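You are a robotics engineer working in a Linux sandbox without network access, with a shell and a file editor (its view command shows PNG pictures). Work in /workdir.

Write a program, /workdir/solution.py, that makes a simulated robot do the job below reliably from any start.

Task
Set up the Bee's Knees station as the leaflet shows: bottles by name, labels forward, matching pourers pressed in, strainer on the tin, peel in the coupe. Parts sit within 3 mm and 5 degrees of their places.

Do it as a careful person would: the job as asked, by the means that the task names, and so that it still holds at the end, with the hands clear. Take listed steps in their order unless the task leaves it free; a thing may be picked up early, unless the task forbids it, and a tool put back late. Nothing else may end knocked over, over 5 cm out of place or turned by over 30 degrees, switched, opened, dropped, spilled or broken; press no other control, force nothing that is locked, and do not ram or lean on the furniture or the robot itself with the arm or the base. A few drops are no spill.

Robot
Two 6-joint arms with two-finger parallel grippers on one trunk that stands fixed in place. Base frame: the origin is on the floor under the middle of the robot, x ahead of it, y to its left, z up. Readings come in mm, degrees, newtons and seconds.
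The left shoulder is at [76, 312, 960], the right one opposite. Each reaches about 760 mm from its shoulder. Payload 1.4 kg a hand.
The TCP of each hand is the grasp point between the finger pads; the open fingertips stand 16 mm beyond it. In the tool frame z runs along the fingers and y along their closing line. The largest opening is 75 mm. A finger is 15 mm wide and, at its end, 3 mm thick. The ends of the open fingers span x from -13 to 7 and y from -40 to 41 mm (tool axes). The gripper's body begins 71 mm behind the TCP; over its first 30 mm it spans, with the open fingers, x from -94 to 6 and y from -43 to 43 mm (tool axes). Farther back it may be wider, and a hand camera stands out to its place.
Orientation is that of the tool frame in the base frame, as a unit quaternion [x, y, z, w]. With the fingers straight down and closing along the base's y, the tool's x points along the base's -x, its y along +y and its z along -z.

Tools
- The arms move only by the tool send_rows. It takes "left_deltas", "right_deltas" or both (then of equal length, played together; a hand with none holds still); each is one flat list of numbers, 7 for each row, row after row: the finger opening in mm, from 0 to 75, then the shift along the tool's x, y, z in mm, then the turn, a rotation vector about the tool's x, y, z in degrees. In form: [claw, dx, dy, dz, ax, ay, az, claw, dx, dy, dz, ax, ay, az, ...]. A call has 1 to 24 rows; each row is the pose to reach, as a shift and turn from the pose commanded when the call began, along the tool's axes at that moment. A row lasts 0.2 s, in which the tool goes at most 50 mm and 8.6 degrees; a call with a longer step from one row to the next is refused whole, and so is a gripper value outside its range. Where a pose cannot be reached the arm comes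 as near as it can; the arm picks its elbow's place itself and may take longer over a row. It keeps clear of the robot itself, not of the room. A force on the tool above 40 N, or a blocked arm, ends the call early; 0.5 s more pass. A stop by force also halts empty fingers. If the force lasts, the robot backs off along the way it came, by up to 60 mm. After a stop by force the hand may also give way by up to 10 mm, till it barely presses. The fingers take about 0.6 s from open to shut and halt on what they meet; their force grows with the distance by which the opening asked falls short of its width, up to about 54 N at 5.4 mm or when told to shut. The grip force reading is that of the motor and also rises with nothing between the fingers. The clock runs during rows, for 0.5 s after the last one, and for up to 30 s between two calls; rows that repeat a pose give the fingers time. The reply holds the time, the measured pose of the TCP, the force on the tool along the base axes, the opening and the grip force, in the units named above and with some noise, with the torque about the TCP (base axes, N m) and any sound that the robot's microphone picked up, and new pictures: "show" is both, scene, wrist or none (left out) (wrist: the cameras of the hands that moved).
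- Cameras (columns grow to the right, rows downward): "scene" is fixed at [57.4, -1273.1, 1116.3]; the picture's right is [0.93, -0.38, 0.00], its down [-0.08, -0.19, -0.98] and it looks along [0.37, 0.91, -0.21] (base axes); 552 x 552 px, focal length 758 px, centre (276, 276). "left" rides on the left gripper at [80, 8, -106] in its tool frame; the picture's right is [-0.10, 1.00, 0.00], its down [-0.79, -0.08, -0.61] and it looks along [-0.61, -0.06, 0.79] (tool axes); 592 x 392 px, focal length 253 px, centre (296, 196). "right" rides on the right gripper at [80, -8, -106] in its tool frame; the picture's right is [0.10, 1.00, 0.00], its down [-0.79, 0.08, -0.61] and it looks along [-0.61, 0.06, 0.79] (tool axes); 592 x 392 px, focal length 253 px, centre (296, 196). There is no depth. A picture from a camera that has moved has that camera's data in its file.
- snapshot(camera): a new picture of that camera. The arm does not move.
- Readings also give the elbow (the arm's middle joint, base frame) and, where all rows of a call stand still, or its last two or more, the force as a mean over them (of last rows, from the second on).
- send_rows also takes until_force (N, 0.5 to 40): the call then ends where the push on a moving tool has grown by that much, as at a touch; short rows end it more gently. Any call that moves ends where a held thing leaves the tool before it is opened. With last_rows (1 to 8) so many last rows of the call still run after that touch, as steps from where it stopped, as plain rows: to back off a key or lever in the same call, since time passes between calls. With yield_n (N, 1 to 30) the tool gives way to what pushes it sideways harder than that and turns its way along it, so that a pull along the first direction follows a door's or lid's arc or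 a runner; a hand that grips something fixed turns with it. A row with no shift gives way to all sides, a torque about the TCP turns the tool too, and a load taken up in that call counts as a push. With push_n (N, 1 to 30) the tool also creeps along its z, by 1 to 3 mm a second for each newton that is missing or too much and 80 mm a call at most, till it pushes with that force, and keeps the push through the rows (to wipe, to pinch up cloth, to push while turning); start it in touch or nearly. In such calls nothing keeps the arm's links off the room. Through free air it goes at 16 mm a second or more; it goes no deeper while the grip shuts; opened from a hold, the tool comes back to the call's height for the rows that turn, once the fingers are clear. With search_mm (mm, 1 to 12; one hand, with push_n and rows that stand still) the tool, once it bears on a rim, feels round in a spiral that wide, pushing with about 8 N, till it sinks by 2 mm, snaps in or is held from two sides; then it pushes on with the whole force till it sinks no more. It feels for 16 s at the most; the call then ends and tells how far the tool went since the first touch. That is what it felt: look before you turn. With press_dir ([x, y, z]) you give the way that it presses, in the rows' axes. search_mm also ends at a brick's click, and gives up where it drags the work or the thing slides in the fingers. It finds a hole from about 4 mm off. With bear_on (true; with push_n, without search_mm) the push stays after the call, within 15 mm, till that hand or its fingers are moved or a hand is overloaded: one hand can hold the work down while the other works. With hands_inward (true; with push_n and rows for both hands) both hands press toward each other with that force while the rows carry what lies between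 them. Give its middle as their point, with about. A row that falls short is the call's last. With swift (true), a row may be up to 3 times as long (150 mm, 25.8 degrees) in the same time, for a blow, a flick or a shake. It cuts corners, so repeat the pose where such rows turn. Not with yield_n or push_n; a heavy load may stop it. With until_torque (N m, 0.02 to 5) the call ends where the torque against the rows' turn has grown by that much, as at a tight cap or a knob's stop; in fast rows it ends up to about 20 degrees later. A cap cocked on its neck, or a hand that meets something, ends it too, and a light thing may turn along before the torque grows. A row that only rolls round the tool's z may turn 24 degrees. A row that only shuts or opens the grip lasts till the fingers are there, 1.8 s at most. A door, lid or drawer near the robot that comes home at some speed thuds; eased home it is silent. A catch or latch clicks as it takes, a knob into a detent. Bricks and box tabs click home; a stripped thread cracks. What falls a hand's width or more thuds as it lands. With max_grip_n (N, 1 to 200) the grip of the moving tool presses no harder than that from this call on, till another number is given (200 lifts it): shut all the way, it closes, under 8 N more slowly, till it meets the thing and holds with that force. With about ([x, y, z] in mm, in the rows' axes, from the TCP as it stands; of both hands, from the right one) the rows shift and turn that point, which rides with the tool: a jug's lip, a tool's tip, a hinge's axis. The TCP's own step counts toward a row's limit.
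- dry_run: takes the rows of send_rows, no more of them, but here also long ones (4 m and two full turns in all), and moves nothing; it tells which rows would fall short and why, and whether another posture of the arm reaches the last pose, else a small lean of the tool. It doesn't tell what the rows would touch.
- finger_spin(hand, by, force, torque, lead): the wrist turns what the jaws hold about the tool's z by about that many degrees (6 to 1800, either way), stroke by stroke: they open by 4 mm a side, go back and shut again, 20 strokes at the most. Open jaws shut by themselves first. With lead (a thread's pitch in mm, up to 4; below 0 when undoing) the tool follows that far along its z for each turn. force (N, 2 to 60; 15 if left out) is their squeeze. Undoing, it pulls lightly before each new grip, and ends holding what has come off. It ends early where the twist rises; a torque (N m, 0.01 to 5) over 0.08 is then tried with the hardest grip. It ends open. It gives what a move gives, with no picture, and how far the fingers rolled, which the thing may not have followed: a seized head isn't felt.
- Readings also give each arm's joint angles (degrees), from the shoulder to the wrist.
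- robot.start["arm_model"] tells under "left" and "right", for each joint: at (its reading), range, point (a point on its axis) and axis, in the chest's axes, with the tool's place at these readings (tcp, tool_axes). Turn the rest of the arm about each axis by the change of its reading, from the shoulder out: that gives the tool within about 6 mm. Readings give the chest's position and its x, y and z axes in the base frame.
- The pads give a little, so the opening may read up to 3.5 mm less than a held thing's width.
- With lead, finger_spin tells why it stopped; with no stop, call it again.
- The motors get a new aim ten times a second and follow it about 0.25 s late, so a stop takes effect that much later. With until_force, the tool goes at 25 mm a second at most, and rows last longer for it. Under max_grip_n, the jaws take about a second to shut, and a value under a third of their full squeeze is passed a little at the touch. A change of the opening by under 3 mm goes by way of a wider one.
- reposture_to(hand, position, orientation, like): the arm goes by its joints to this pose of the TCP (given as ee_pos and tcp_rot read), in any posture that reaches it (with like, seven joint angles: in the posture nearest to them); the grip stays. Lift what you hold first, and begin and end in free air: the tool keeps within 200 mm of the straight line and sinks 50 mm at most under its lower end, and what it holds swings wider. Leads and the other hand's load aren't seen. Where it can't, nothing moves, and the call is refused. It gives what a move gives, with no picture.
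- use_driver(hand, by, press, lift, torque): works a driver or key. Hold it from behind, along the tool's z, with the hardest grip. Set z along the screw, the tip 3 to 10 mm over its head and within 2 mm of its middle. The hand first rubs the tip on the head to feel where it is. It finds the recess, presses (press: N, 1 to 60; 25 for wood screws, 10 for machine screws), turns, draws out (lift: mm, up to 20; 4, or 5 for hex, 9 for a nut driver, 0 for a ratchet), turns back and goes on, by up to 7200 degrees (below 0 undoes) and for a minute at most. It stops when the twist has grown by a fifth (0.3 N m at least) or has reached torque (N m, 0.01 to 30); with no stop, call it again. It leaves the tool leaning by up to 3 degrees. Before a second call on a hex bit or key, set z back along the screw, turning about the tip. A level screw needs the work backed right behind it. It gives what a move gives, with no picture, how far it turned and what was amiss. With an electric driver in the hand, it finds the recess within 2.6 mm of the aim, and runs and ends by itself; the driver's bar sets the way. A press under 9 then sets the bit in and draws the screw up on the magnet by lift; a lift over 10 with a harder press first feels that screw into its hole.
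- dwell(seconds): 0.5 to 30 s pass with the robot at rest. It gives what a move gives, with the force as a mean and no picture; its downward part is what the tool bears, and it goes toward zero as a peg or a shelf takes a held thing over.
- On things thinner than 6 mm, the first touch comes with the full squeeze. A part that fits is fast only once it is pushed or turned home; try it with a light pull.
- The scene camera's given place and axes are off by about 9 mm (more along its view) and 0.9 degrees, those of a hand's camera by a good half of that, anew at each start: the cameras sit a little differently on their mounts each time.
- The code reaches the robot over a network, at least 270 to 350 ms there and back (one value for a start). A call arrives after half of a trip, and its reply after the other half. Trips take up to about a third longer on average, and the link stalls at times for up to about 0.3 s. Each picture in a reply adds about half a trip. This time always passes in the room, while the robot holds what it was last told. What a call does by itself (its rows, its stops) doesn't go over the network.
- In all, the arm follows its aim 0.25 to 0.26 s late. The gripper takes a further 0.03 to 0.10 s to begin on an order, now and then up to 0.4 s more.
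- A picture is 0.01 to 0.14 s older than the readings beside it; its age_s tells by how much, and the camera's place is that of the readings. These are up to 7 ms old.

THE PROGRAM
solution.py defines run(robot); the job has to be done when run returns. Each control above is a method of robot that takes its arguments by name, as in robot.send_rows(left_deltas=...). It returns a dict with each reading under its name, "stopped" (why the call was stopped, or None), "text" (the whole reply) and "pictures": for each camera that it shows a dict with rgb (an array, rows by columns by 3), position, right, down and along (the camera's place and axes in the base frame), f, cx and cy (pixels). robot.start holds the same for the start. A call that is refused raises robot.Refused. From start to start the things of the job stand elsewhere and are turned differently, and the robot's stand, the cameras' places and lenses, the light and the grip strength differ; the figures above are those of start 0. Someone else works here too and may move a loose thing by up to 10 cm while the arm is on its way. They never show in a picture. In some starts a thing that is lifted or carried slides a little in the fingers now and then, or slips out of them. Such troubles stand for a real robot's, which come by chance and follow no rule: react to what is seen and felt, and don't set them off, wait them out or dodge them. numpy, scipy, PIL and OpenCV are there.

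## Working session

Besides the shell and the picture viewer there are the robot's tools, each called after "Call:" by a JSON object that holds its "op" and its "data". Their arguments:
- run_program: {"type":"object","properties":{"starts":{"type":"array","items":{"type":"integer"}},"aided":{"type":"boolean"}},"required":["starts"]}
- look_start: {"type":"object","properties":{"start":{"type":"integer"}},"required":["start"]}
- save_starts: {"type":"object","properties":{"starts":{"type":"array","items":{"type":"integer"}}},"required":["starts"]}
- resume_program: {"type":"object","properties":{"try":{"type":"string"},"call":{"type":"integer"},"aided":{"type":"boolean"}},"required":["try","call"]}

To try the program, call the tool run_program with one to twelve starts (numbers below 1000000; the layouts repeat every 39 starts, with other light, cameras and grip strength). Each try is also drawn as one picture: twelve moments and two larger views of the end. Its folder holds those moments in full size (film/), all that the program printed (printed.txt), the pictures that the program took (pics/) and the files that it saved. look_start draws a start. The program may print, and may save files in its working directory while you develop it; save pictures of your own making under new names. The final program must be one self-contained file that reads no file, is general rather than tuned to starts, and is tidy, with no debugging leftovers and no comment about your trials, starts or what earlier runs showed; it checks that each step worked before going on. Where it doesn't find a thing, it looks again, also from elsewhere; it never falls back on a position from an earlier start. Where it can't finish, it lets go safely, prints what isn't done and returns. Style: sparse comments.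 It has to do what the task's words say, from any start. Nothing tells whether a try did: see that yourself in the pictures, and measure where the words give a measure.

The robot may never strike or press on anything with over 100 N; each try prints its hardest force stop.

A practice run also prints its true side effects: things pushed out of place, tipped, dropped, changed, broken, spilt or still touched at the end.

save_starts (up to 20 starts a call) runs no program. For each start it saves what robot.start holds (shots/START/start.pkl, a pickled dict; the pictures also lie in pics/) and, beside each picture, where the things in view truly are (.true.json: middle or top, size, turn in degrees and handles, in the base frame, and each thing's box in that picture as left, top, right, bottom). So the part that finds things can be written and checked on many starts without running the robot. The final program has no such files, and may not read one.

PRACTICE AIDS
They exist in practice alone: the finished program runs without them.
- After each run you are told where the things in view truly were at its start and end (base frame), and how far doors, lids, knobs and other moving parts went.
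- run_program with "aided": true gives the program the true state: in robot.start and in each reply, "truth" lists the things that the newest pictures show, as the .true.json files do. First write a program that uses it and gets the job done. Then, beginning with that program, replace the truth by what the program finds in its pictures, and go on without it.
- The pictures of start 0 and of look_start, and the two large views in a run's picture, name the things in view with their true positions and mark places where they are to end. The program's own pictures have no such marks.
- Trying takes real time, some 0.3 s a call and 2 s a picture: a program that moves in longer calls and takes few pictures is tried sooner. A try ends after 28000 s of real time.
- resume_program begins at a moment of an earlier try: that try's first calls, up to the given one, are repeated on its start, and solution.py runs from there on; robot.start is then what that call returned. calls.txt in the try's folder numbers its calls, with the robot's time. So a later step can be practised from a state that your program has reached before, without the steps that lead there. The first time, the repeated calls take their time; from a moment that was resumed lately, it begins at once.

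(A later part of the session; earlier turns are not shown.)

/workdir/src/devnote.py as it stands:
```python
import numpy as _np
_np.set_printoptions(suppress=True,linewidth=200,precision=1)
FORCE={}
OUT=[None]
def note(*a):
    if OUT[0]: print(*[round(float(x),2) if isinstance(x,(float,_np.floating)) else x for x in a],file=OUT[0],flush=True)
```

```bash
cd /workdir; cat src/handle.py src/station.py
```

```text
from find import *
# ---------------------------------------------------------------- handling things


def about(T, point, *sigmas):
    """The covariance of a pose that is loose by sigmas, along its own axes, about one of its points."""
    L = lever(T[:3, 3] - apply(T, point)) @ np.kron(np.eye(2), T[:3, :3])
    return L @ spread(*sigmas) @ L.T


def sliding(arm):
    """The covariance of a held thing that may have slid between the pads."""
    tool = arm.tool()
    L = lever(arm.held.pose[:3, 3] - tool[:3, 3]) @ np.kron(np.eye(2), tool[:3, :3])
    return L @ spread(5, 0, 5, 0, 7, 0) @ L.T


class Handler(Finder):
    """Takes things up and sets them down by what the cameras see."""
    SIDEWAYS = np.array([1, 1, 0, 1, 1, 1])

    def refit(self, thing, views, shift, lean, turn, point=None, least=0.22):
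        """Fits a thing near its supposed pose, or farther off where that suits the views clearly better."""
        shape, others = thing.shape, self.known(thing)
        point, turn = shape.middle if point is None else point, np.array([turn, 3.0]) * (not shape.round)
        cov = about(thing.pose, point, shift, shift, shift, *lean * shape.wobble, turn[0])
        slid = next((sliding(arm) for arm in self.arms if arm.held is thing), spread(2 * shift, 2 * shift, 0, 0, 0, 0))
        wide = 3 * cov + slid + about(thing.pose, point, 0, 0, 0, 0, 0, turn[1])
        fit, far = (max((Fit(shape, thing.pose, c, views, others) for _ in range(3)), key=lambda f: f.evidence) for c in (cov, wide))
        note("  refit", thing.name, fit.seen, fit.quality, fit.completeness(), offset(thing.pose, fit.pose), "far", far.evidence / (fit.evidence + 1e-6))
        if far.evidence > 1.12 * fit.evidence:
            fit = far
            note("  FAR", fit.quality, fit.completeness(), offset(thing.pose, fit.pose))
        if fit.quality < least:
            raise Trouble(f"the {thing.name} is not where it was")
        thing.pose = fit.pose

    def find_spout(self, thing, views):
        shape, others = thing.shape, self.known(thing)
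        fits = [Fit(shape, T, about(T, shape.spot, 1, 1, 1, 3, 3, 12), views, others) for T in thing.pose @ TURNS[::3]]
        note("  spout", [(round(f.evidence), round(yaw_of(inv(thing.pose) @ f.pose))) for f in fits])
        thing.pose = max(fits, key=lambda f: f.evidence).pose

    def inspect(self, thing):
        """Measures a thing from close by."""
        arm = self.nearest_arm(thing.middle())
        views = self.close_views(arm, thing, thing.pose)
        thing.doubt = 2.0
        self.refit(thing, views, 3, 2, 10, least=0.25)
        if isinstance(thing.shape, Pourer):
            self.find_spout(thing, views)
        thing.pose = thing.shape.settle(thing.pose)
        if lean_of(thing.pose) < 1:
            self.refit(thing, views, 1, 0.2, 4)
            thing.pose = thing.shape.settle(thing.pose)
        height = apply(thing.pose, thing.shape.skin())[:, 2].min() - TABLE
        if height < 2:
            thing.pose = raised(thing.pose, -height)
        thing.doubt = -0.5
        self.hazards.pop(thing, None)
        if isinstance(thing.shape, Bottle):
            self.read_label(thing, views)
            self.seek_label(arm, thing)

    def sight(self, arm, thing, *slack):
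        """Fits a thing as the arm's own camera sees it, free of the arm's errors."""
        view = self.look(arm)
        view.pose, view.cov = arm.tool() @ arm.mount(), np.zeros((6, 6))
        arm.carry()
        self.refit(thing, [view], *slack, arm.grasp.pose[:3, 3])

    def rehold(self, arm):
        """Takes over where the held thing was seen to sit in the hand."""
        arm.hold = inv(arm.tool()) @ arm.held.pose
        slid = offset(arm.grasp.pose, inv(arm.hold)) / (1, 1, 1, *arm.held.shape.wobble, 1)
        note("  slid", slid)
        if norm(slid) > 12:
            raise Slip(f"the {arm.held.name} slid in the fingers")

    def grip(self, arm, thing, grasp):
        shape, G = thing.shape, grasp.pose
        self.park(self.other(arm))
        arm.claw, arm.grasp = grasp.opening, grasp
        self.go(arm, [arm.solve(backed(thing.pose @ G, shape.approach))[0]])
        self.sight(arm, thing, 3, 0.3, 0.7)
        if self.hazards:
            raise Trouble("something has been moved")
        arm.near = shape
        arm.step(backed(thing.pose @ G, 42))
        arm.step(backed(thing.pose @ G, 24))
        self.sight(arm, thing, 1.5, 0.2, 0.7)
        for back in (12, 5):
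            arm.step(backed(thing.pose @ G, back))
        arm.glide(thing.pose @ G, 1.3)
        arm.set_claw(0.0, max_grip_n=shape.squeeze)
        note(" gripped", arm.width, grasp.width)
        if abs(arm.width - grasp.width) > 5 or arm.width < 0.4 * grasp.width:
            raise Trouble(f"the fingers missed the {thing.name}")
        arm.held, arm.hold, arm.load, arm.source = thing, inv(arm.tool()) @ thing.pose, shape.mass, thing.pose
        arm.hold[1, 3] -= apply(arm.hold, G[:3, 3])[1]
        arm.carry()

    def lift(self, arm):
        thing, T = arm.held, arm.target
        for height in (6, 16, thing.shape.lift):
            if arm.step(raised(T, height))[2] > 16:
                thing.fast = True
                arm.step(T)
                self.let_go(arm)
                raise Trouble(f"the {thing.name} is fast")
        arm.near = None
        self.sight(arm, thing, 1.0, 0.3, 0.7)
        self.rehold(arm)

    def observe(self, arm, base, place):
        """Learns from the other hand's camera where the thing in a hand is over its place."""
        thing, watcher, views = arm.held, self.other(arm), []
        skin = thing.shape.skin()
        skin = skin[skin[:, 2] < 85][::2]
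        points = np.vstack([apply(thing.pose, skin), apply(raised(place, thing.shape.hover - 6), skin * (1, 1, 0))])

        def dislike(toward, q):
            used = unit(np.array([(view.pose[:3, 3] - place[:3, 3]) * (1, 1, 0) for view in views] + [UP]))
            return 2 * np.abs(toward[:, 2] - 0.5) + 2.5 * np.abs(unit(toward * (1, 1, 0)) @ used.T).max(1) ** 2

        for _ in range(3):
            with contextlib.suppress(Trouble):
                views.append(self.register(watcher, self.look_at(watcher, points, 140, dislike, [thing])))
        views.append(self.look(arm))
        if base is not self.board:
            self.refit(base, views, 1.0, 0.2, 0.5, least=0.18)
            for view in views:
                self.pin(view, base)
        self.refit(thing, views, 1.5, 1.0, 0.6, inv(arm.hold)[:3, 3])
        self.rehold(arm)

    def sink(self, arm, place, rim, end):
        """Lowers a held thing to a height over its place, or till it stalls under a light push; gives its height."""
        push, miss = 0.0, np.zeros(6)
        for _ in range(40):
            before = arm.height_over(place)
            if before < end or push > arm.held.shape.push:
                break
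            above = before > rim - 1.5
            pace = 4.0 if not above else 0.0 if rim and rim + 1 < before < rim + 4 and norm(miss[:2]) > 0.8 else 2.0
            miss = arm.move_held(raised(place, before - pace), self.SIDEWAYS * above, push)
            sunk = before - arm.height_over(place)
            push = 1.3 * push + 0.3 if sunk < 0.2 * pace else 0.5 * push if sunk > pace + 1 else push
        note(" down", arm.height_over(place))
        return arm.height_over(place)

    def press(self, arm, place):
        """Turns a pourer that sits loose in its bottle to its heading, pushes it home and tries it with a light pull."""
        thing, arm.sounds = arm.held, ""
        place = nudge(thing.pose, offset(thing.pose, place) * (0, 0, 0, 0, 0, 1))
        for push in (0.0, 0.0, 0.0, 2.0, 4.0, 6.0, 8.0, 11.0):
            if push < 5 or "snap" not in arm.sounds:
                arm.move_held(raised(place, arm.height_over(place)), self.SIDEWAYS, push)
                note(" pressed", push, arm.height_over(place), arm.sounds)
        arm.move_held(place, np.zeros(6), -2.5)
        note(" pulled", arm.height_over(place))
        thing.fast = "snap" in arm.sounds and arm.height_over(place) < 4.5
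        self.let_go(arm)

    def insert(self, arm, base, place):
        """Makes one try at lowering the held thing into its seat; tells whether it is in."""
        thing, shape, seat = arm.held, arm.held.shape, place[:3, 3] - base.pose[:3, 3]
        arm.glide(raised(place, shape.hover) @ inv(arm.hold), 2.0, arm.hold[:3, 3])
        self.observe(arm, base, place)
        place[:3, 3] = base.pose[:3, 3] + seat
        if norm(offset(thing.pose, raised(place, shape.hover))) > 7:
            return False
        arm.glide(raised(place, shape.depth + 6) @ inv(arm.hold), 1.2, arm.hold[:3, 3])
        return self.sink(arm, place, shape.depth, 6.0 if isinstance(base.shape, Bottle) else 0.5) < max(shape.depth - 6, 4)

    def put(self, arm, base, place):
        """Sets the held thing down, on the table or in its seat on a base, and lets go."""
        thing, shape, place = arm.held, arm.held.shape, place.copy()
        self.park(self.other(arm))
        self.go(arm, [arm.solve(raised(place, shape.lift) @ inv(arm.hold))[0]])
        arm.near, arm.sounds = shape, ""
        if base is None:
            with contextlib.suppress(Trouble):
                self.sight(arm, thing, 1.0, 0.3, 0.7)
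                arm.hold = inv(arm.tool()) @ thing.pose
            arm.glide(raised(place, 8) @ inv(arm.hold), 2.0, arm.hold[:3, 3])
            self.sink(arm, place, 0.0, -3.0)
            return self.let_go(arm)
        for _ in range(6):
            try:
                if self.insert(arm, base, place):
                    break
            except Slip:
                raise
            except Trouble as trouble:
                note(" again:", trouble)
                if "snap" in arm.sounds:
                    break
                arm.step(raised(place, shape.lift) @ inv(arm.hold))
        else:
            raise Trouble(f"the {thing.name} does not go into its place")
        try:
            self.let_go(arm)
        finally:
            thing.fast = "snap" in arm.sounds

    def let_go(self, arm):
        arm.target = arm.tool()
        for share in (0.5, 0.0) if arm.load > 0.1 else (0.0,):
            arm.load, arm.lag = share * arm.load, share * arm.lag
            with contextlib.suppress(Trouble):
                arm.step(arm.target, np.zeros(6))
        arm.held = None
        arm.set_claw(arm.grasp.opening)
        with contextlib.suppress(Trouble):
            self.park(self.other(arm))
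        shape, arm.near = arm.near, None
        arm.step(backed(arm.target, shape.approach))
from handle import *
# ---------------------------------------------------------------- the job


class Station(Handler):
    BOTTLES = ("gin bottle", "lemon bottle", "honey bottle")
    POURERS = ("green pourer", "yellow pourer", "orange pourer")
    ORDER = BOTTLES + POURERS + ("tin", "strainer", "jigger", "coupe", "peel")

    def __init__(self, robot):
        shapes = {
            "board": Board(), "leaflet": Leaflet(), "holder": Holder(), "tin": Tin(), "jigger": Jigger(),
            "strainer": Strainer(), "dish": Dish(), "coupe": Coupe(),
            "gin bottle": Bottle((-0.35, 0.14), (-0.03, -0.05)), "lemon bottle": Bottle((0.11, 0.9), (-0.05, 0.2)),
            "honey bottle": Bottle((0.41, 0.25), (0.13, 0.07)),
            "green pourer": Pourer(158, 0.4), "yellow pourer": Pourer(50, 0.7), "orange pourer": Pourer(16, 0.6), "peel": Peel()}
        super().__init__(robot, [Thing(name, shape) for name, shape in shapes.items()])
        seats = {"strainer": ("tin", (0, 0, 110), 180), "peel": ("coupe", (0, 0, 71), 0)}
        for x, bottle, pourer, tool in zip(Board.COLUMNS, self.BOTTLES, self.POURERS, ("tin", "jigger", "coupe")):
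            seats[bottle] = "board", (x, Board.BACK, Board.FLOOR), 0
            seats[pourer] = bottle, (0, 0, Bottle.HEIGHT - Pourer.PLUG), 0
            seats[tool] = "board", (x, Board.FRONT, Board.FLOOR), 0
        self.seats = {self.things[name]: (self.things[seats[name][0]], *seats[name][1:]) for name in self.ORDER}
        self.done = []

    def todo(self):
        return [thing for thing in self.seats if thing not in self.done]

    def goals(self, thing):
        base, at, yaw = self.seats[thing]
        yaw += yaw_of(self.board.pose + base.pose * (not base.shape.round))
        return pose(base.pose[:3, 3] + self.board.pose[:3, :3] @ at, rot("z", yaw)) @ TURNS[::1 if thing.shape.round else 18 if isinstance(thing.shape, Peel) else 36]

    def stops(self, thing):
        """A pourer or the strainer can also wait in its own seat, turned any way."""
        base = self.seats[thing][0]
        ready = isinstance(thing.shape, (Pourer, Strainer)) and base in self.done
        return super().stops(thing, [(self.goals(thing)[0], base, 0.0)] * ready)

    def in_place(self, thing, share=1.0):
        """Tells whether a thing is within that share of its tolerance."""
        middle = pose(thing.shape.middle)
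        miss = offset(thing.pose @ middle, self.goals(thing) @ middle)
        miss = miss[np.abs(miss[:, 5]).argmin()] / (1, 1, 1, *[thing.shape.wobble.max()] * 2, np.inf if thing.shape.round else 1)
        note(" in place?", thing.name, miss)
        if isinstance(thing.shape, Pourer) and not thing.fast:
            return False
        return norm(miss[:2]) < share * thing.shape.slack and abs(miss[2]) < 3.5 and norm(miss[3:]) < share * 5

    def transfer(self, move):
        thing, arm, grasp, place, _ = move
        note("MOVE", thing.name, arm.hand, grasp.pose[:3, 3], lean_of(grasp.pose), "to", place[:3, 3], yaw_of(place))
        thing.shunned.append((arm, grasp))
        loose = isinstance(thing.shape, Pourer) and norm(offset(thing.pose, self.goals(thing)[0])) < 8
        self.grip(arm, thing, grasp)
        if loose:
            self.press(arm, self.goals(thing)[0])
        else:
            self.lift(arm)
            self.put(arm, self.base_under(thing, place), place)
        thing.shunned.pop()

    def base_under(self, thing, place):
        if norm((place - self.goals(thing)[0])[:3, 3]) < 10:
            return self.seats[thing][0]
        return self.things["holder"] if isinstance(thing.shape, Pourer) and lean_of(place) < 4 and place[2, 3] > TABLE + 3 else None

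    def free_hands(self):
        """Sets down what a hand still holds and draws the hands back, after a step went wrong."""
        for arm in self.arms:
            if arm.held:
                thing, arm.grasp = arm.held, arm.grasp._replace(pose=inv(arm.hold))
                if arm.near:
                    arm.near = None
                    arm.step(raised(arm.tool(), thing.shape.hover))
                groups = [(arm.source[None], 0.0), *self.stops(thing)]
                places = np.vstack([group for group, _ in groups])
                costs = np.concatenate([[cost] * len(group) for group, cost in groups])
                costs += self.ease(arm, thing, grasp_table((places @ arm.grasp.pose, *arm.grasp[1:])))
                place = places[(costs + norm((places - thing.pose)[:, :3, 3]) / 300).argmin()]
                note("SET DOWN", thing.name, place[:3, 3])
                self.put(arm, self.base_under(thing, place), place)
            elif arm.near:
                self.let_go(arm)

    def locate(self, thing):
        """Measures a thing, and looks for it if it is not where it was."""
        if thing is self.board:
            thing.doubt = -0.5
            return self.find_board(self.nearest_arm(thing.middle()))
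        try:
            self.inspect(thing)
        except Trouble as trouble:
            note("REFIND", trouble)
            levels = [TABLE, TABLE + Board.TOP] + ([self.goals(thing)[0, 2, 3]] if thing in self.seats else [])
            self.refind(thing, levels)
            self.inspect(thing)

    def settle_doubts(self):
        for thing in self.things.values():
            if thing.doubt > 1 or thing in self.hazards:
                note("DOUBT", thing.name, thing.doubt)
                self.locate(thing)
                if thing in self.done and not self.in_place(thing):
                    self.done.remove(thing)

    def make_room(self, thing):
        """Moves away a neighbour that keeps the hands from a thing."""
        for other in sorted(self.todo(), key=lambda t: norm(t.middle() - thing.middle()))[1:5]:
            T, other.pose = other.pose, raised(other.pose, -TABLE)
            helps = self.next_move(thing, self.goals(thing)).cost < np.inf
            other.pose = T
            far = [group for group, cost in self.stops(other) if norm((group[0] - thing.pose)[:3, 3]) > 160] if helps else []
            if far:
                self.locate(other)
                move = self.next_move(other, np.vstack(far))
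                if move.cost < np.inf:
                    self.transfer(move)
                    return self.locate(other)
        raise Trouble(f"no grasp takes the {thing.name} to its place")

    def bring(self, thing):
        """Moves a thing till it is seen in its place."""
        trouble = Trouble(f"the {thing.name} does not stay in its place")
        for attempt in range(13):
            try:
                self.free_hands()
                self.locate(thing)
                if self.in_place(thing, 0.6 + 0.035 * attempt) or thing.fast or any(self.seats[t][0] is thing for t in self.done):
                    return self.done.append(thing)
                if attempt == 12:
                    break
                self.settle_doubts()
                move = self.next_move(thing, self.goals(thing))
                if move.cost < np.inf:
                    self.transfer(move)
                else:
                    self.make_room(thing)
            except (Trouble, ValueError) as error:
                note("TROUBLE", error)
                trouble = error
        raise trouble

    def next_thing(self):
        """The leaflet leaves the order free only among the bottles and among the pourers."""
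        todo = self.todo()
        alike = [thing for thing in todo if type(thing.shape) is type(todo[0].shape)]
        return next((t for t in alike if len(alike) > 1 and self.next_move(t, self.goals(t)).cost < np.inf), todo[0])

    def review(self):
        """Looks over the finished station and takes back what is no longer in its place."""
        cells = np.vstack([apply(thing.pose, thing.shape.skin()[::8]) for thing in self.done])
        views = [view for arm in self.arms for view in self.scan(arm, cells, 3)]
        for thing in self.done:
            before = thing.pose
            try:
                self.refit(thing, self.best_views(thing, before, views), 1.5, 1, 3, least=0.0)
            except Trouble:
                thing.doubt = 2.0
            if not self.in_place(thing):
                thing.doubt = 2.0
            thing.pose = before
        self.settle_doubts()

    def work(self):
        self.find_leaflet(self.calibrate())
        self.survey()
        self.carry_on()

    def carry_on(self):
        for _ in range(2):
            if self.todo():
                while self.todo():
                    self.bring(self.next_thing())
                self.review()

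    def withdraw(self):
        for _ in range(3):
            with contextlib.suppress(Trouble, ValueError):
                self.free_hands()
                for arm in self.arms:
                    self.park(arm)


def run(robot):
    station = Station(robot)
    try:
        station.work()
    except (Trouble, ValueError) as trouble:
        note("STOPPED", repr(trouble))
        print(f"Stopped: {trouble}.")
    station.withdraw()
    amiss = [thing.name for thing in station.seats if thing not in station.done or not station.in_place(thing)]
    print(f"Not in place: {', '.join(amiss)}." if amiss else "The station is set up.")
```

```bash
cd /workdir; cat src/vision.py; sed -n 1,200p src/body.py
```

```text
from shapes import *
# ---------------------------------------------------------------- fitting shapes to pictures


def lever(d):
    """Carries a nudge over to a point that lies d away."""
    L = np.eye(6)
    L[:3, 3:] = np.cross(np.eye(3), d).T * RAD
    return L


def sample(image, uv):
    uv = np.clip(uv, -9999, 9999).astype(np.float32)
    return cv2.remap(image, uv[..., 0], uv[..., 1], cv2.INTER_LINEAR, borderMode=cv2.BORDER_REPLICATE)


class Thing:
    def __init__(self, name, shape, T=None):
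        self.name, self.shape, self.pose = name, shape, T
        self.doubt, self.shunned, self.fast = 0.0, [], False

    def middle(self):
        return apply(self.pose, self.shape.middle)

    def gap(self, points, within):
        """Distance of points from the thing; exact only where it is less than within."""
        p = apply(inv(self.pose), points)
        gap = box_gap(p, self.shape.middle, self.shape.half)
        near = gap < within
        if near.any():
            gap[near] = np.maximum(gap[near], self.shape.gap(p[near]))
        return gap

    def hides(self, points, eye):
        back = inv(self.pose)
        p = apply(back, points)
        ray = apply(back, eye) - p
        length = norm(ray)
        ray = ray / length[:, None] + 1e-9
        ends = (np.array(self.shape.bounds)[:, None] - p) / ray
        first, last = np.maximum(ends.min(0).max(1), 3.0), np.minimum(ends.max(0).min(1), length)
        hit = last > first
        if hit.any():
            t = np.linspace(first[hit], last[hit], 24)
            gap = self.shape.gap(p[hit] + t[..., None] * ray[hit])
            hit[hit] = (gap < np.minimum(t[1] - t[0], 2.0) / 2).any(0)
        return hit


def in_sight(points, eye, spheres, things):
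    ray, centres = points - eye, spheres[:, :3] - eye
    length, ray = norm(ray)[:, None], unit(ray)

    def passes(centres, radii):
        along = ray @ centres.T
        t = np.clip(along, 0, length)
        return (centres ** 2).sum(1) - 2 * t * along + t * t > radii ** 2

    seen = passes(centres, spheres[:, 3] + 2.5).all(1)
    for thing in things:
        near = seen & ~passes(thing.middle()[None] - eye, norm(thing.shape.half))[:, 0]
        if near.any():
            seen[near] = ~thing.hides(points[near], eye)
    return seen


class View:
    """A picture, the camera's pose and its covariance, and the parts of the robot that block the sight."""

    def __init__(self, picture, T, cov, own, spheres):
        self.rgb, self.pose, self.cov, self.spheres = picture["rgb"], T, cov, spheres
        self.f, self.centre = picture["f"], np.array([picture["cx"], picture["cy"]]) - 0.5
        self.open = np.zeros(self.rgb.shape[:2], np.uint8)
        self.open[3:-3, 3:-3] = 1
        for corners in own:
            cv2.fillConvexPoly(self.open, cv2.convexHull(np.int32(self.pixels(corners) + 0.5)), 0)
        self.open = cv2.erode(self.open, np.ones((5, 5), np.uint8))
        self.image = cv2.GaussianBlur(self.rgb.astype(np.float32), (0, 0), 0.6)

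    def pixels(self, local):
        return local[..., :2] / np.maximum(local[..., 2:], 1e-3) * self.f + self.centre

    def project(self, points):
        return self.pixels(apply(inv(self.pose), points))

    def shows(self, points, things=()):
        seen = sample(self.open, self.project(points)[None])[0] > 0
        if seen.any():
            seen[seen] = in_sight(points[seen], self.pose[:3, 3], self.spheres, things)
        return seen

    def colours(self, points):
        return sample(self.image, self.project(points)[None])[0]

    def from_above(self, image, corner, step, size, z):
        """An image of this view laid on a level plane, with rows along x and columns along y."""
        K = np.array([[self.f, 0, self.centre[0]], [0, self.f, self.centre[1]], [0, 0, 1]])
        H = K @ inv(self.pose)[:3] @ [[0, step, corner[0]], [step, 0, corner[1]], [0, 0, z], [0, 0, 1]]
        return cv2.warpPerspective(image, H, (size[1], size[0]), flags=cv2.INTER_LINEAR | cv2.WARP_INVERSE_MAP)


class Trace:
    """How much a picture looks like an edge, at half-pixel steps across each edge point of a shape."""

    def __init__(self, view, shape, T, cov, things, reach=None):
        self.view = view
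        rows = shape.edges(apply(inv(T), view.pose[:3, 3]))
        rows = rows[view.shows(apply(T, rows[:, :3]), things)]
        P, m, contrast = apply(T, rows[:, :3]), rows[:, 3:6] @ T[:3, :3].T, rows[:, 6:9]
        self.rows, self.weight = rows, rows[:, 9]
        if not len(rows):
            return
        local, n = apply(inv(view.pose), P), (m @ view.pose[:3, :3])[:, :2]
        self.J = np.c_[m, np.cross(P - T[:3, 3], m) * RAD] * (view.f / local[:, 2] / norm(n))[:, None]
        L, depth = lever(T[:3, 3] - view.pose[:3, 3]), np.r_[P.mean(0) - view.pose[:3, 3], 0, 0, 0] * shape.size_error
        self.cov = L @ view.cov @ L.T + np.outer(depth, depth) + 1e-6 * np.eye(6)
        sigma = np.sqrt(((self.J @ (cov + self.cov)) * self.J).sum(1))
        self.reach = reach or int(min(2.5 * np.percentile(sigma, 90) + 5, 60))
        self.steps = np.arange(-self.reach, self.reach + 0.1, 0.5)
        self.uv, self.n = view.pixels(local), unit(n)
        wide = np.arange(-self.reach - 0.5, self.reach + 0.6, 0.5)
        at, side = self.uv[:, None] + wide[:, None] * self.n[:, None], self.n[:, None, ::-1] * (1.4, -1.4)
        before, middle, after = (sample(view.image, at + k * side) for k in (-1, 0, 1))
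        colour = (before + middle + after) / 3
        change, skew = colour[:, 2:] - colour[:, :-2], norm(after - before)[:, 1:-1] / 4.8
        signed = np.maximum((change * unit(contrast)[:, None]).sum(2), 0)
        self.strength = np.where(contrast.any(1)[:, None], signed, norm(change)) / 1.73
        floor = 2.0 + 0.02 * colour[:, 1:-1].mean(2)
        self.edge = self.strength ** 2 / (self.strength ** 2 + floor ** 2 + 6 * skew ** 2)

    def agreement(self, nudges, blur):
        """Evidence for each nudge of the shape, over what the clutter round it gives."""
        near = ndimage.gaussian_filter1d(ndimage.maximum_filter1d(self.edge, 2 * int(blur) + 1), 1.5 * blur)
        near = near - 0.7 * ndimage.uniform_filter1d(near, 2 * int(5 * blur + 6) + 1)
        near[:, [0, -1]] = 0
        index = np.clip(2 * (nudges @ self.J.T + self.reach) + 0.5, 0, len(self.steps) - 1).astype(int)
        return near[np.arange(len(near)), index] @ self.weight

    def match(self, x, sigma):
        """The edges nearest to the nudged shape, and how far each is trusted."""
        a, b, c = self.strength[:, :-2], self.strength[:, 1:-1], self.strength[:, 2:]
        at = self.steps[1:-1] + np.clip(0.25 * (a - c) / np.minimum(a - 2 * b + c, -1e-6), -0.25, 0.25)
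        trust = ((b >= a) & (b > c)) * self.edge[:, 1:-1] / (1 + ((at - (self.J @ x)[:, None]) / sigma) ** 2 / 3) ** 2
        best = np.arange(len(at)), (trust * np.sqrt(b)).argmax(1)
        return at[best], trust[best] * self.weight


class Fit:
    """The pose of a shape that suits some views best, near a guess with a covariance."""

    def __init__(self, shape, guess, cov, views, things=(), rounds=3):
        self.pose, self.cov, self.seen, self.quality, self.evidence = guess, cov, 0.0, 0.0, 0.0
        root = np.linalg.cholesky(cov)
        for scale in (1.0, 0.3, 0.0)[:rounds]:
            traces = [Trace(view, shape, self.pose, cov * scale ** 2, things) for view in views]
            self.traces = [t for t in traces if len(t.weight) > 5]
            if not self.traces:
                self.seen = self.quality = self.evidence = 0.0
                return
            mean = offset(self.pose, guess)
            x = self.search(mean, root, scale) if scale else np.zeros(6)
            self.pose = nudge(self.pose, self.polish(x, mean, np.linalg.inv(cov)))

    def search(self, mean, root, scale):
        J = np.vstack([t.J for t in self.traces]) @ root
        power, axes = np.linalg.eigh(J.T @ J / len(J))
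        pixels, basis = np.sqrt(np.maximum(power, 1e-9)), root @ axes
        gain = min(1.0, 150 / sum(t.weight.sum() for t in self.traces))
        slack = [np.sqrt(((t.J @ t.cov) * t.J).sum(1).mean()) for t in self.traces]
        centre, best = np.linalg.solve(basis, mean), np.zeros((1, 6))
        blur, width = 0.6, np.full(6, scale)
        while np.prod(np.maximum(1.5 * scale * pixels / blur, 1)) > 1200:
            blur *= 1.2
        while True:
            z = best[RNG.integers(len(best), size=1200)] + RNG.normal(size=(1200, 6)) * width
            z = np.vstack([best, z])
            score = sum(t.agreement(z @ basis.T, max(blur, 0.7 * s)) for t, s in zip(self.traces, slack))
            best = z[np.argsort(0.5 * ((z - centre) ** 2).sum(1) - gain * score)[:20]]
            if blur < 0.55:
                return basis @ best[0]
            width, blur = np.minimum(width * 0.8, blur / pixels), max(blur * 0.65, 0.5)

    def polish(self, x, mean, prior):
        own = np.zeros((len(self.traces), 6))
        for sigma in (1.3, 1.0, 0.8, 0.6, 0.5, 0.5):
            parts, found = [], 0.0
            for t, e in zip(self.traces, own):
                at, trust = t.match(x + e, sigma)
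                found, t.trust = found + trust.sum(), trust
                trust = trust / sigma ** 2 / max(1.0, trust.sum() / 60)
                H = t.J.T @ (trust[:, None] * t.J)
                fade = np.linalg.inv(np.eye(6) + H @ t.cov)
                parts.append((fade @ H, fade @ t.J.T @ (trust * at)))
            self.cov = np.linalg.inv(prior + sum(H for H, _ in parts))
            x = self.cov @ (prior @ mean + sum(b for _, b in parts))
            own = [t.cov @ (b - H @ x) for t, (H, b) in zip(self.traces, parts)]
        self.cov = (self.cov + self.cov.T) / 2
        self.seen = sum(t.weight.sum() for t in self.traces)
        self.quality = found / self.seen
        self.evidence = sum(t.agreement(x + e, 0.6) for t, e in zip(self.traces, own))
        return x

    def completeness(self):
        """The share of edges that was found in the worse half, upper or lower, of the shape."""
        if not self.traces:
            return 0.0
        z, weight, trust = np.vstack([np.c_[t.rows[:, 2], t.weight, t.trust] for t in self.traces]).T
        return min(trust[half].sum() / weight[half].sum() for half in np.array_split(np.argsort(z), 2))
from vision import *
# ---------------------------------------------------------------- the robot's own body

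FINGER = np.array([(x, r + 0.04 * max(-z, 0), z, r) for z, r, xs in (
    (15, 1.5, (7, 1, -5)), (9, 2, (6.5, -2, -10)), (1, 2.5, (6, -6, -16)), (-9, 3.5, (5, -10, -24)),
    (-21, 5.5, (3, -15, -33)), (-35, 8.5, (1, -21, -43)), (-53, 13, (-3, -27, -51, -75))) for x in xs])
PALM = np.array([(x, y, -85, 23) for x in (-15, -44, -73) for y in (-25, 25)]
                + [(x, y, -68, 13) for x in (-6, -82) for y in (-58, -30, 0, 30, 58)]
                + [(-44, 0, z, 32) for z in (-115, -145, -175)]
                + [(x, 0, -123, 11) for x in (5, 30, 55)] + [(90, y, -119, 19) for y in (-8, 8)], float)
LIMBS = ((4, np.array([(x, 0, 0, 38) for x in (-25, 25)], float)),
         (3, np.array([(0, 0, 0, 42), (35, 0, -35, 36), (50, 0, -74, 42)], float)),
         (2, np.array([(x, 0, min(x, 60), 45) for x in (0, 50, 100, 150, 200)], float)),
         (1, np.array([(0, 0, z, 52) for z in (50, 100, 150, 200)], float)),
         (0, np.array([(5, 0, z, 62) for z in (-60, 0)], float)))
FINGER_HULL = np.array([(7, 0, 17), (7, 2, 17), (-7, 0, 16), (-7, 2.5, 16), (9, 22, -47), (9, 24, -66), (9, 3, -62),
                        (-20, 0, 1), (-90, 2, -53), (-90, 25, -53)], float)
PALM_HULL = np.stack(grid((-94, 7), (-76, 76), (-58, -101)), 1)
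GRIPPER = np.vstack([np.stack([FINGER, FINGER * (1, -1, 1, 1)], 1).reshape(-1, 4), PALM])
PARTING = np.outer([0.5, -0.5] * len(FINGER) + [0] * len(PALM), (0, 1, 0))
FINGERS = 2 * len(FINGER)


def arm_spheres(hand, q, tool, width):
    """Centres and radii of spheres that make up an arm, from the fingertips back."""
    frames = links(hand, q)
    centres = [apply(tool, GRIPPER[:, :3] + np.multiply.outer(width, PARTING))] + [apply(frames[k], s[:, :3]) for k, s in LIMBS]
    return np.concatenate(centres, -2), np.concatenate([GRIPPER[:, 3]] + [s[:, 3] for _, s in LIMBS])


def camera_pose(picture):
    U, _, V = np.linalg.svd(np.c_[picture["right"], picture["down"], picture["along"]])
    return pose(picture["position"], U @ V)


class Calibration:
    """A Kalman filter over the errors of both arms and the board's place, fed with sightings of the board.

    An arm's errors are the camera's mount, the joints' zeros, their flex and play, and the pose of its base."""
    MEAN = np.r_[[0] * 6, 0, 0.3, 0, 0.3, 0, 0, 0, 0.04, 0.07, 0.35, 1.3, 0, 0.35, 0.11, 0, 0, -1.5, 0, -1.0, 0]
    SIGMA = np.r_[4, 4, 9, [0.55] * 3, 0.6, 0.6, 0.8, 2, 1.8, 2.8, 0.001, 0.03, 0.06, 0.15, 0.4, 0.001,
                  0.4, 0.04, 8, 4, 4, 0.3, 0.4, 0.2]
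    SCATTER = np.array([0.05, 0.03, 0.03, 0.06, 0.06, 0.06])
    BOARD = np.array([50.0, 50.0, 10.0])

    def __init__(self):
        n = len(self.MEAN)
        self.part = {"left": slice(0, n), "right": slice(n, 2 * n)}
        self.x = np.r_[self.MEAN, self.MEAN, 0, 0, 0]
        self.forget()

    def forget(self):
        self.P = spread(*self.SIGMA, *self.SIGMA, *self.BOARD)

    def move_board(self, T):
        self.x[-3:] = *T[:2, 3], yaw_of(T)
        self.P[-3:, -3:] += spread(*self.BOARD)

    def anchor(self):
        """Ties the frame to the board as it stands, so that places already found stay valid."""
        self.P = self.P - self.P[:, -3:] @ np.linalg.solve(self.P[-3:, -3:] + spread(0, 0, 0), self.P[-3:])

    def board(self, x=None):
        x = self.x if x is None else x
        return pose(x[..., -3:] * (1, 1, 0) + UP * TABLE, rot("z", x[..., -1]))

    def tool(self, hand, q, play=0.0, load=0.0, x=None):
        x = (self.x if x is None else x)[..., self.part[hand]]
        torque = gravity_torque(hand, q, load)
        q = q + x[..., 6:12] + x[..., 12:18] * torque
        q[..., 3] += x[..., 18] * np.tanh(torque[..., 3] / 0.05)
        q[..., 0] -= x[..., 19] * play
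        base = pose(shoulder(hand))
        return nudge(base, x[..., 20:]) @ inv(base) @ links(hand, q)[-1]

    def mount(self, hand, x=None):
        x = (self.x if x is None else x)[..., self.part[hand]]
        return pose(x[..., :3], rotvec(x[..., 3:6]))

    def camera(self, shot):
        """The camera's pose, how the seen board depends on the errors, and the covariances of both."""
        hand, q, play, load, mount = shot[:5]
        n = len(self.x)
        x = self.x + 0.01 * np.eye(n + 1, n, -1)
        C = self.tool(hand, q, play, load, x) @ mount @ self.mount(hand, x)
        H = offset(self.board(), C[0] @ inv(C[1:]) @ self.board(x[1:])).T * 100
        loose = self.SCATTER * (1 + 5 * load)
        loose[3] += (0.1 + abs(self.x[self.part[hand]][18])) * np.exp(-(gravity_torque(hand, q, load)[3] / 0.15) ** 2)
        joints = H[:, self.part[hand]][:, 6:12] * loose
        return C[0], H, H @ self.P @ H.T + joints @ joints.T + spread(0.15, 0.15, 0.15, 0.03, 0.03, 0.03)

    def learn(self, H, S, seen, cov):
        gain = self.P @ H.T @ np.linalg.inv(S)
        self.x = self.x + gain @ offset(self.board(), seen)
        self.P = self.P - gain @ (S - cov) @ gain.T
        self.P = (self.P + self.P.T) / 2
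```

```bash
cd /workdir; head -60 runs/032_start14/printed.txt | cut -c1-170; cat tools/st.py; cat src/dev.py
```

```text
Stopped: the right arm could not be calibrated.
Not in place: gin bottle, lemon bottle, honey bottle, green pourer, yellow pourer, orange pourer, tin, strainer, jigger, coupe, peel.
real 73 cpu 3 calls 75 pics 21
import os,sys;os.environ["OPENBLAS_NUM_THREADS"]="1";sys.path.insert(0,'/workdir/tools')
from dbg import *
from station import *
import devnote
Grasp.__new__.__defaults__=(0.,)
def state(run,n):
    class U(pickle.Unpickler):
        def persistent_load(s,k): return None if k=='robot' else globals()[k]
    return U(open(f'/workdir/runs/{run}/state{n}.pkl','rb')).load()[0]
def verbose(): devnote.OUT[0]=sys.stdout
# development helpers: logging of views, truth and notes
import pickle,time,os,sys,traceback
import devnote
class Spy:
    def __init__(s,robot):
        s.r=robot;s.start=robot.start;s.Refused=robot.Refused;s.n=0;s.truth={};s.calls=[];s.see(robot.start)
    def see(s,r):
        for t in r.get('truth') or []: s.truth[t['name']]=dict(t,n=s.n)
        for h in ('left','right'): devnote.FORCE[h]=r.get(h+'_wrist_force')
        for p in (r.get('pictures') or {}).values(): p['n']=s.n;p['truth']=dict(s.truth)
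    def __getattr__(s,k):
        def f(**kw):
            r=getattr(s.r,k)(**kw);s.n+=1;s.see(r)
            s.calls.append((s.n,k,kw,{a:b for a,b in r.items() if a not in('pictures','text')}))
            odd={a:b for a,b in r.items() if a not in s.start and 'mean force' not in a and 'joints allow' not in a and a not in('text','truth','stopped','taken','stops so far')}
            if odd or r.get('stopped'): note('  REPLY',s.n,r.get('stopped'),odd)
            return r
        return f
VIEWS=[];JOINTS=[]
def _patch():
    old=Watch.register
    def register(self,arm,shot):
        picture=shot.picture;devnote.OUT[0].write('%d'%picture['n'])
        v=old(self,arm,shot);cv2.imwrite('view%d.png'%picture['n'],v.rgb[:,:,::-1]);v.n=picture['n'];v.hand=arm.hand
        VIEWS[:]=[d for d in VIEWS if d['n']!=v.n]
        VIEWS.append(dict(n=v.n,f=v.f,centre=v.centre,hand=arm.hand,pose=v.pose,cov=v.cov,spheres=v.spheres,open=np.packbits(v.open),shot=tuple(shot[:6]),truth=picture['truth'],on_board=v.on_board,
            est={t.name:t.pose for t in self.known()},held=[a.held and a.held.name for a in self.arms],tools=[a.tool() for a in self.arms],widths=[a.width for a in self.arms]))
        return v
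    Watch.register=register
    old_read=Arm.read
    def read(self,reply):
        old_read(self,reply);JOINTS.append([self.robot.n,self.hand,self.q,self.command,self.load])
    Arm.read=read
    old_send=Arm.send
    def send(self,*a,**k):
        try: return old_send(self,*a,**k)
        finally: JOINTS[-1][3]=self.command
    Arm.send=send
    old_bring=Station.bring
    def bring(self,thing,*a):
        note('CHECKPOINT',checkpoint(self),thing.name)
        if STOP and thing.name==STOP: raise SystemError('stop')
        return old_bring(self,thing,*a)
    Station.bring=bring
    old_init=Scene.__init__
    def init(self,*a): old_init(self,*a);LIVE.append(self)
    Scene.__init__=init
LIVE=[]
def checkpoint(st):
    spy=st.arms[0].robot
    class P(pickle.Pickler):
        def persistent_id(s,o): return 'robot' if o is spy else o.__name__ if isinstance(o,type) and globals().get(o.__name__) is o else None
    P(open('state%d.pkl'%spy.n,'wb')).dump((st,spy.truth));return spy.n
RESUME=STOP=None;Grasp.__new__.__defaults__=(0.,)
def resume(spy):
    run,n=RESUME
    class U(pickle.Unpickler):
        def persistent_load(s,k): return spy if k=='robot' else globals()[k]
    st,spy.truth=U(open(f'/workdir/runs/{run}/state{n}.pkl','rb')).load();spy.n=n;LIVE.append(st)
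    for t in st.things.values(): t.shape.skin_points=None
    for a in st.arms:
        for k,v in dict(sounds='',near=None,grasp=None,source=None).items(): a.__dict__.setdefault(k,v)
    for t in st.things.values():
        for k,v in Thing('',None).__dict__.items(): t.__dict__.setdefault(k,v)
        if isinstance(t.shape,Board): t.shape=Board()
    if 'done' not in st.__dict__:
        todo=st.__dict__.pop('todo');st.hazards={};st.done=[st.things[n] for n in st.ORDER if n not in todo]
        st.seats={st.things[n]:(st.things[st.seats[n][0]],*st.seats[n][1:]) for n in st.ORDER}
        for t in st.done: t.fast='pourer' in t.name
    after_resume(st)
def after_resume(st): st.carry_on();st.withdraw()
_patch()
def run(robot):
    devnote.OUT[0]=open('notes.txt','w');spy=Spy(robot);t0=time.time()
    try: resume(spy) if RESUME else main(spy)
    except Exception:
        note('CRASH',[(f.name,f.lineno) for f in traceback.extract_tb(sys.exc_info()[2])],repr(sys.exc_info()[1]));LIVE and note('END',checkpoint(LIVE[0]));print(traceback.format_exc()[-90:])
    else: LIVE and note('END',checkpoint(LIVE[0]))
    pickle.dump((VIEWS,spy.calls),open('log.pkl','wb'))
    pickle.dump(JOINTS,open('joints.pkl','wb'))
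    print('real',round(time.time()-t0),'cpu',round(time.process_time()),'calls',spy.n,'pics',len(VIEWS))
```

```bash
cd /workdir; cut -c1-150 runs/032_start14/notes.txt | head -40; cat tools/dbg.py | head -60; cat src/arm.py
```

```text
  route right 24 2
  route left 24 2
  route left 24 2
7  look left board 169.9 0.7 1.04 [-4.9  2.2  0.1 -0.7  0.5 -0.5]
  route left 24 2
10  look left board 159.8 0.51 1.0 [ 0.9  2.   1.4 -0.2 -0.3  0.1]
  route left 24 2
13  look left board 197.4 0.63 1.56 [ 1.1 -0.6 -0.8  0.2 -0.1  0. ]
  route left 24 4
18  look left board 122.4 0.6 1.43 [-2.9 -1.3 -0.9 -0.1  0.3 -0.3]
  route left 24 2
21  look left board 169.8 0.53 1.42 [0.1 0.6 0.5 0.1 0.1 0.1]
  route left 24 2
24  look left board 204.3 0.63 0.76 [ 0.  -0.2 -0.1 -0.  -0.1 -0. ]
  route left 24 2
27  look left board 171.6 0.61 1.66 [ 1.4 -0.1  0.8 -0.1 -0.2  0.1]
  route left 24 2
  route right 24 2
32  look right board 142.0 0.43 3.6 [-20.9  -3.5  -3.1  -3.9   2.6   0.5]
  route right 24 2
36  look right board 237.5 0.71 1.77 [ -6.  -16.2  -1.6  -1.1   0.1  -0.5]
  route right 24 2
39  look right board 112.6 0.51 5.1 [ 4.8  1.4  7.3  0.4  0.2 -0.4]
  route right 24 2
42  look right board 208.1 0.39 6.78 [-4.6  0.7 -5.   0.  -0.4  0.2]
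  route right 24 3
46  look right board 166.0 0.21 2.67 [-3.3 -1.9 -4.5 -0.3  0.2 -0.2]
  doubt board 0.08 1.48
  route right 24 2
49  look right board 189.6 0.2 3.3 [-3.6 -7.6 -0.5 -0.4  0.4 -0.2]
  doubt board 0.18 1.77
  route right 24 2
52  look right board 204.7 0.38 7.13 [-13.6  -6.3   0.7  -0.    1.1  -0.2]
  doubt board 0.12 2.71
  route right 24 3
56  look right board 168.3 0.13 2.15 [ 0.6 -0.8 -0.2 -0.2 -0.1 -0.4]
  doubt board 0.07 4.31
  route right 24 2
59  look right board 171.8 0.11 2.7 [ 3.6 -0.5  2.6 -0.1 -0.4  0.1]
  route right 24 2
import sys,pickle,time
sys.path.insert(0,'/workdir/src');sys.path.insert(0,'/workdir/tools')
from body import *
from mont import mont
np.set_printoptions(suppress=True,linewidth=200,precision=2)
def meas(r,h): return pose(r[h+'_ee_pos'],Rot.from_quat(r[h+'_tcp_rot']).as_matrix())
def draw(view,items,k=1,box=None,size=None,gam=.75,flip=True,things=(),mask=False,text=None):
    "items: (shape,T)"
    if box=='auto':
        s,T=items[0];uv=view.project(apply(T,np.stack(grid(*zip(*s.bounds)),1)));c=(uv.min(0)+uv.max(0))/2;h=min((uv.max(0)-uv.min(0)).max()/2+3,260)
        box=(c[0]-h,c[1]-h);k=size/2/h;W=H=size
    else: box=(0,0);W,H=int(592*k),int(392*k)
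    M=np.array([[k,0,-k*box[0]],[0,k,-k*box[1]]],float)
    if flip: M=-M+[[0,0,W-1],[0,0,H-1]]
    src=(255*(view.rgb[:,:,::-1]/255.)**gam).astype(np.uint8)
    if mask: src[...,2][view.open==0]|=64
    im=cv2.warpAffine(src,M,(W,H),flags=cv2.INTER_CUBIC)
    for s,T in items:
        t=Trace(view,s,T,np.zeros((6,6)),[o for o in things if o.shape is not s],4)
        if not len(t.weight): continue
        at,tr=t.match(np.zeros(6),.5)
        for u,w in zip(t.uv,tr/t.weight):
            p=np.int32(np.round(M@np.r_[u,1]))
            cv2.rectangle(im,tuple(p),tuple(p+(k>1.6)),(0,255,0) if w>.3 else (0,0,255),-1)
    if text: cv2.putText(im,text,(3,12),0,.4,(255,0,255),1)
    return im
def own_hulls(mount,w):
    f=FINGER_HULL+(0,w/2,0)
    return [apply(inv(mount),h) for h in (f,f*(1,-1,1),PALM_HULL)]
NOS=np.zeros((0,4))
NAMES={'station board':'board','gin service bottle':'gin bottle','lemon service bottle':'lemon bottle','honey service bottle':'honey bottle','gold shaking tin':'tin','gold strainer':'strainer','gold jigger':'jigger','service coupe':'coupe','lemon peel curl':'peel','green pourer':'green pourer','yellow pourer':'yellow pourer','orange pourer':'orange pourer','pourer holder':'holder','peel dish':'dish','station leaflet':'leaflet'}
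def shape_of(n):
    if 'bottle' in n:
        b=Bottle(*dict(gin=((-0.35,0.14),(-0.03,-0.05)),lemon=((0.11,0.9),(-0.05,0.2)),honey=((0.41,0.25),(0.13,0.07)))[n.split()[0]]);b.faces[0]=5;return b
    if 'pourer' in n: return Pourer(*dict(green=(158,.4),yellow=(50,.7),orange=(16,.6))[n.split()[0]])
    return globals()[n.split()[-1].capitalize()]()
def true_pose(t):
    n=NAMES.get(t['name'],'leaflet');R=rot('z',t['yaw'])
    off={'pourer':(-1,0,41.5),'strainer':(37.5,0,6),'peel':(0,0,8)}.get(n.split()[-1],(0,0,t['size'][2]/2))
    return pose(t['centre']-R@off,R)
def load_views(run):
    V,tr=pickle.load(open(f'v/views_{run}.pkl','rb'))
    for v in V: v.image=cv2.GaussianBlur(v.rgb.astype(np.float32),(0,0),.6)
    th={}
    for t in tr:
        n=NAMES.get(t['name']) or ('leaflet' if 'leaflet' in t['name'] and abs(t['centre'][1])<300 else None)
        if n: th[n]=Thing(n,shape_of(n),true_pose(t))
    return V,th

def one_view(run,d):
    v=View.__new__(View);v.__dict__.update(d);v.rgb=cv2.imread(f'/workdir/runs/{run}/view{d["n"]}.png')[:,:,::-1].copy()
    v.open=np.unpackbits(d['open']).reshape(392,592);v.image=cv2.GaussianBlur(v.rgb.astype(np.float32),(0,0),.6)
    if 'f' not in d:
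        import glob,json
        j=json.load(open(sorted(f for f in glob.glob(f'/workdir/runs/{run}/pics/*_{v.hand}.json'))[0]));j=j.get('camera',j)
        v.f,v.centre=j['f'],np.array([j['cx'],j['cy']])-.5
    return v
def load_run(run,a=0,b=1e9):
    "views and true things of a dev run"
    D,calls=pickle.load(open(f'/workdir/runs/{run}/log.pkl','rb'))
from body import *
# ---------------------------------------------------------------- driving an arm

Shot = namedtuple("Shot", "hand q play load mount width spheres picture")


def to_chart(q):
    """Joint angles with the wrist's replaced by heading, bank and tilt: lines in these keep a load upright."""
    wrist = np.stack([q[..., 1:4].sum(-1) - 180, q[..., 4], q[..., 5]], -1)
    return np.concatenate([q[..., :3], Rot.from_euler("YXZ", wrist, True).as_euler("ZXY", True)], -1)


def from_chart(u):
    q = np.concatenate([u[..., :3], Rot.from_euler("ZXY", u[..., 3:], True).as_euler("YXZ", True)], -1)
    q[..., 3] += 180 - q[..., 1] - q[..., 2]
    return q


class Arm:
    """Poses given to and taken from an arm are true ones; joint angles are as the motors read them."""
    STIFFNESS = np.array([80.0, 70.0, 95.0, 10.0, 10.0, 10.0]) * RAD
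    MOST_LAG = np.array([1.0, 1.4, 1.2, 2.2, 1.2, 1.2])

    def __init__(self, robot, hand, calibration):
        self.robot, self.hand, self.calibration = robot, hand, calibration
        self.command = self.reading(robot.start)
        self.given_mount = inv(self.command) @ camera_pose(robot.start["pictures"][hand])
        self.q = ik(hand, self.command)[0]
        self.width, self.claw = robot.start[hand + "_grip_width"], 75.0
        self.lag, self.play, self.adrift, self.sounds = np.zeros(6), 0.0, False, ""
        self.held, self.hold, self.load = None, None, 0.0
        self.near, self.grasp, self.source = None, None, None
        self.target = self.tool()

    def reading(self, reply):
        return pose(reply[self.hand + "_ee_pos"], Rot.from_quat(reply[self.hand + "_tcp_rot"]).as_matrix())

    def read(self, reply):
        q = ik(self.hand, self.reading(reply))[0]
        self.play = np.clip(self.play + (q[0] - self.q[0]) / 0.11, -1, 1)
        self.sounds += reply.get("heard", "")
        self.q, self.width = q, reply[self.hand + "_grip_width"]
        self.carry()

    def carry(self):
        if self.held:
            self.held.pose = self.tool() @ self.hold

    def tool(self, q=None):
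        return self.calibration.tool(self.hand, self.q if q is None else q, self.play, self.load)

    def mount(self):
        return self.given_mount @ self.calibration.mount(self.hand)

    def solve(self, T, passes=3):
        q, room = ik(self.hand, T)
        for _ in range(passes):
            q, room = ik(self.hand, links(self.hand, q)[-1] @ inv(self.tool(q)) @ T)
        return q, room

    def spheres(self):
        return np.column_stack(arm_spheres(self.hand, self.q, self.tool(), self.width))

    def give(self, q, point, force):
        """How far the joints must be told to go beyond q for a point of the tool to push with a force."""
        p = (links(self.hand, q + 0.01 * np.eye(7, 6, -1))[-1] @ np.append(point, 1.0))[:, :3]
        return (p[1:] - p[0]) @ force * 0.1 / RAD / self.STIFFNESS

    def braced(self, q):
        """The joint angles to ask for, so that the arm stands at q under its load."""
        return q + self.give(q, apply(self.hold, self.held.shape.middle), 9.81 * self.load * UP) if self.held else q

    def send(self, path, wanted=None, **options):
        poses = links(self.hand, np.array(path))[-1]
        steps = inv(self.command) @ poses
        rows = np.c_[np.full(len(steps), self.claw), steps[:, :3, 3], logrot(steps[:, :3, :3])]
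        try:
            reply = self.robot.send_rows(**{self.hand + "_deltas": rows.ravel().tolist()}, **options)
        except self.robot.Refused as refusal:
            raise Trouble(f"a move was refused: {refusal}") from None
        self.read(reply)
        self.command = poses[-1]
        fault = reply["stopped"] or next((key for key in reply if "out of reach" in key), None)
        thing = self.held
        if thing and self.width < 0.4 * self.grasp.width:
            self.held, self.load = None, 0.0
        elif wanted is not None and norm(offset(links(self.hand, wanted)[-1], self.reading(reply))[:3]) > 15 + 30 * self.load:
            fault = fault or "it is off its way"
        if fault:
            self.command, self.target, self.lag, self.adrift = self.reading(reply), self.tool(), np.zeros(6), True
        if thing is not self.held:
            raise Slip(f"the {thing.name} slipped out of the fingers")
        if fault:
            raise Trouble(f"the {self.hand} arm stopped: {fault}")

    def travel(self, nodes):
        """Goes through free air, from node to node of a route."""
        if self.adrift:
            try:
                self.read(self.robot.reposture_to(hand=self.hand, position=self.command[:3, 3].tolist(),
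                                                  orientation=Rot.from_matrix(self.command[:3, :3]).as_quat().tolist()))
                self.adrift = False
            except self.robot.Refused:
                pass
        shift, turn = (24.0, 6.0) if self.held else (38.0, 7.5)
        for a, b in zip(nodes, nodes[1:]):
            poses = links(self.hand, from_chart(np.linspace(a, b, 31)))[-1]
            steps = offset(poses[:-1], poses[1:])
            done = np.r_[0, np.maximum(norm(steps[:, :3]) / shift, norm(steps[:, 3:]) / turn).cumsum()]
            ends = np.linspace(0, done[-1], int(done[-1] / 20) + 2)
            for begin, end in zip(ends, ends[1:]):
                rows = np.arange(int(end - begin) + 4) + 1
                speed = np.minimum(np.minimum(rows, rows[::-1]) / 4, 1)
                share = np.interp(begin + (end - begin) * speed.cumsum() / speed.sum(), done, np.linspace(0, 1, 31))
                path = from_chart(a + np.outer(share, b - a))
                self.send([self.braced(q) for q in path], path[-1])
        self.lag, self.target = np.zeros(6), self.tool(from_chart(nodes[-1]))

    def step(self, T, learn=(1, 1, 1, 1, 1, 1), point=(0, 0, 0), push=0.0):
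        """Goes straight to T and learns how the soft joints lag; returns how far a point of the tool is from its aim."""
        (begin, end), room = self.solve(np.array([self.target, T]))
        if room[1] < -1:
            raise Trouble(f"the {self.hand} arm cannot reach")
        first, last = ik(self.hand, self.command)[0], self.braced(end) + self.lag + self.give(end, point, -push * UP)
        way = offset(self.command, links(self.hand, last)[-1])
        rows = int(max(norm(way[:3]) / 10, norm(way[3:]) / 3)) + 1
        share = np.arange(1, rows + 1)[:, None] / rows
        straight = self.solve(nudge(self.target, share * offset(self.target, T)))[0]
        self.send(straight + (1 - share) * (first - begin) + share * (last - end))
        self.target, tool = T, self.tool()
        miss = offset(tool @ pose(point), T @ pose(point))
        wanted = self.solve(nudge(tool @ pose(point), miss * learn) @ inv(pose(point)))[0]
        self.lag = np.clip(self.lag + 0.55 * (wanted - self.q), -self.MOST_LAG, self.MOST_LAG)
        note("   step", T[:3, 3], "miss", miss, "lag", self.lag, "push", push, FORCE.get(self.hand))
        return miss

    def height_over(self, place):
        return (self.held.pose - place)[2, 3]

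    def move_held(self, T, learn, push):
        return self.step(T @ inv(self.hold), learn, self.hold[:3, 3], push)

    def glide(self, T, within=0.7, point=(0, 0, 0)):
        for _ in range(7):
            miss = self.step(T, point=point)
            if norm(miss * (1, 1, 0.5, 0.7, 0.7, 0.4)) < within:
                return
        if norm(miss[:3]) > within + 3:
            raise Trouble(f"the {self.hand} hand is held up")

    def set_claw(self, opening, **options):
        self.claw = opening
        self.send([ik(self.hand, self.command)[0]] * 3, **options)

    def snapshot(self, other):
        reply = self.robot.dwell(seconds=0.5)
        self.read(reply)
        picture = self.robot.snapshot(camera=self.hand)["pictures"][self.hand]
        mount = inv(self.reading(reply)) @ camera_pose(picture)
        return Shot(self.hand, self.q, self.play, self.load, mount, self.width, other.spheres(), picture)
```

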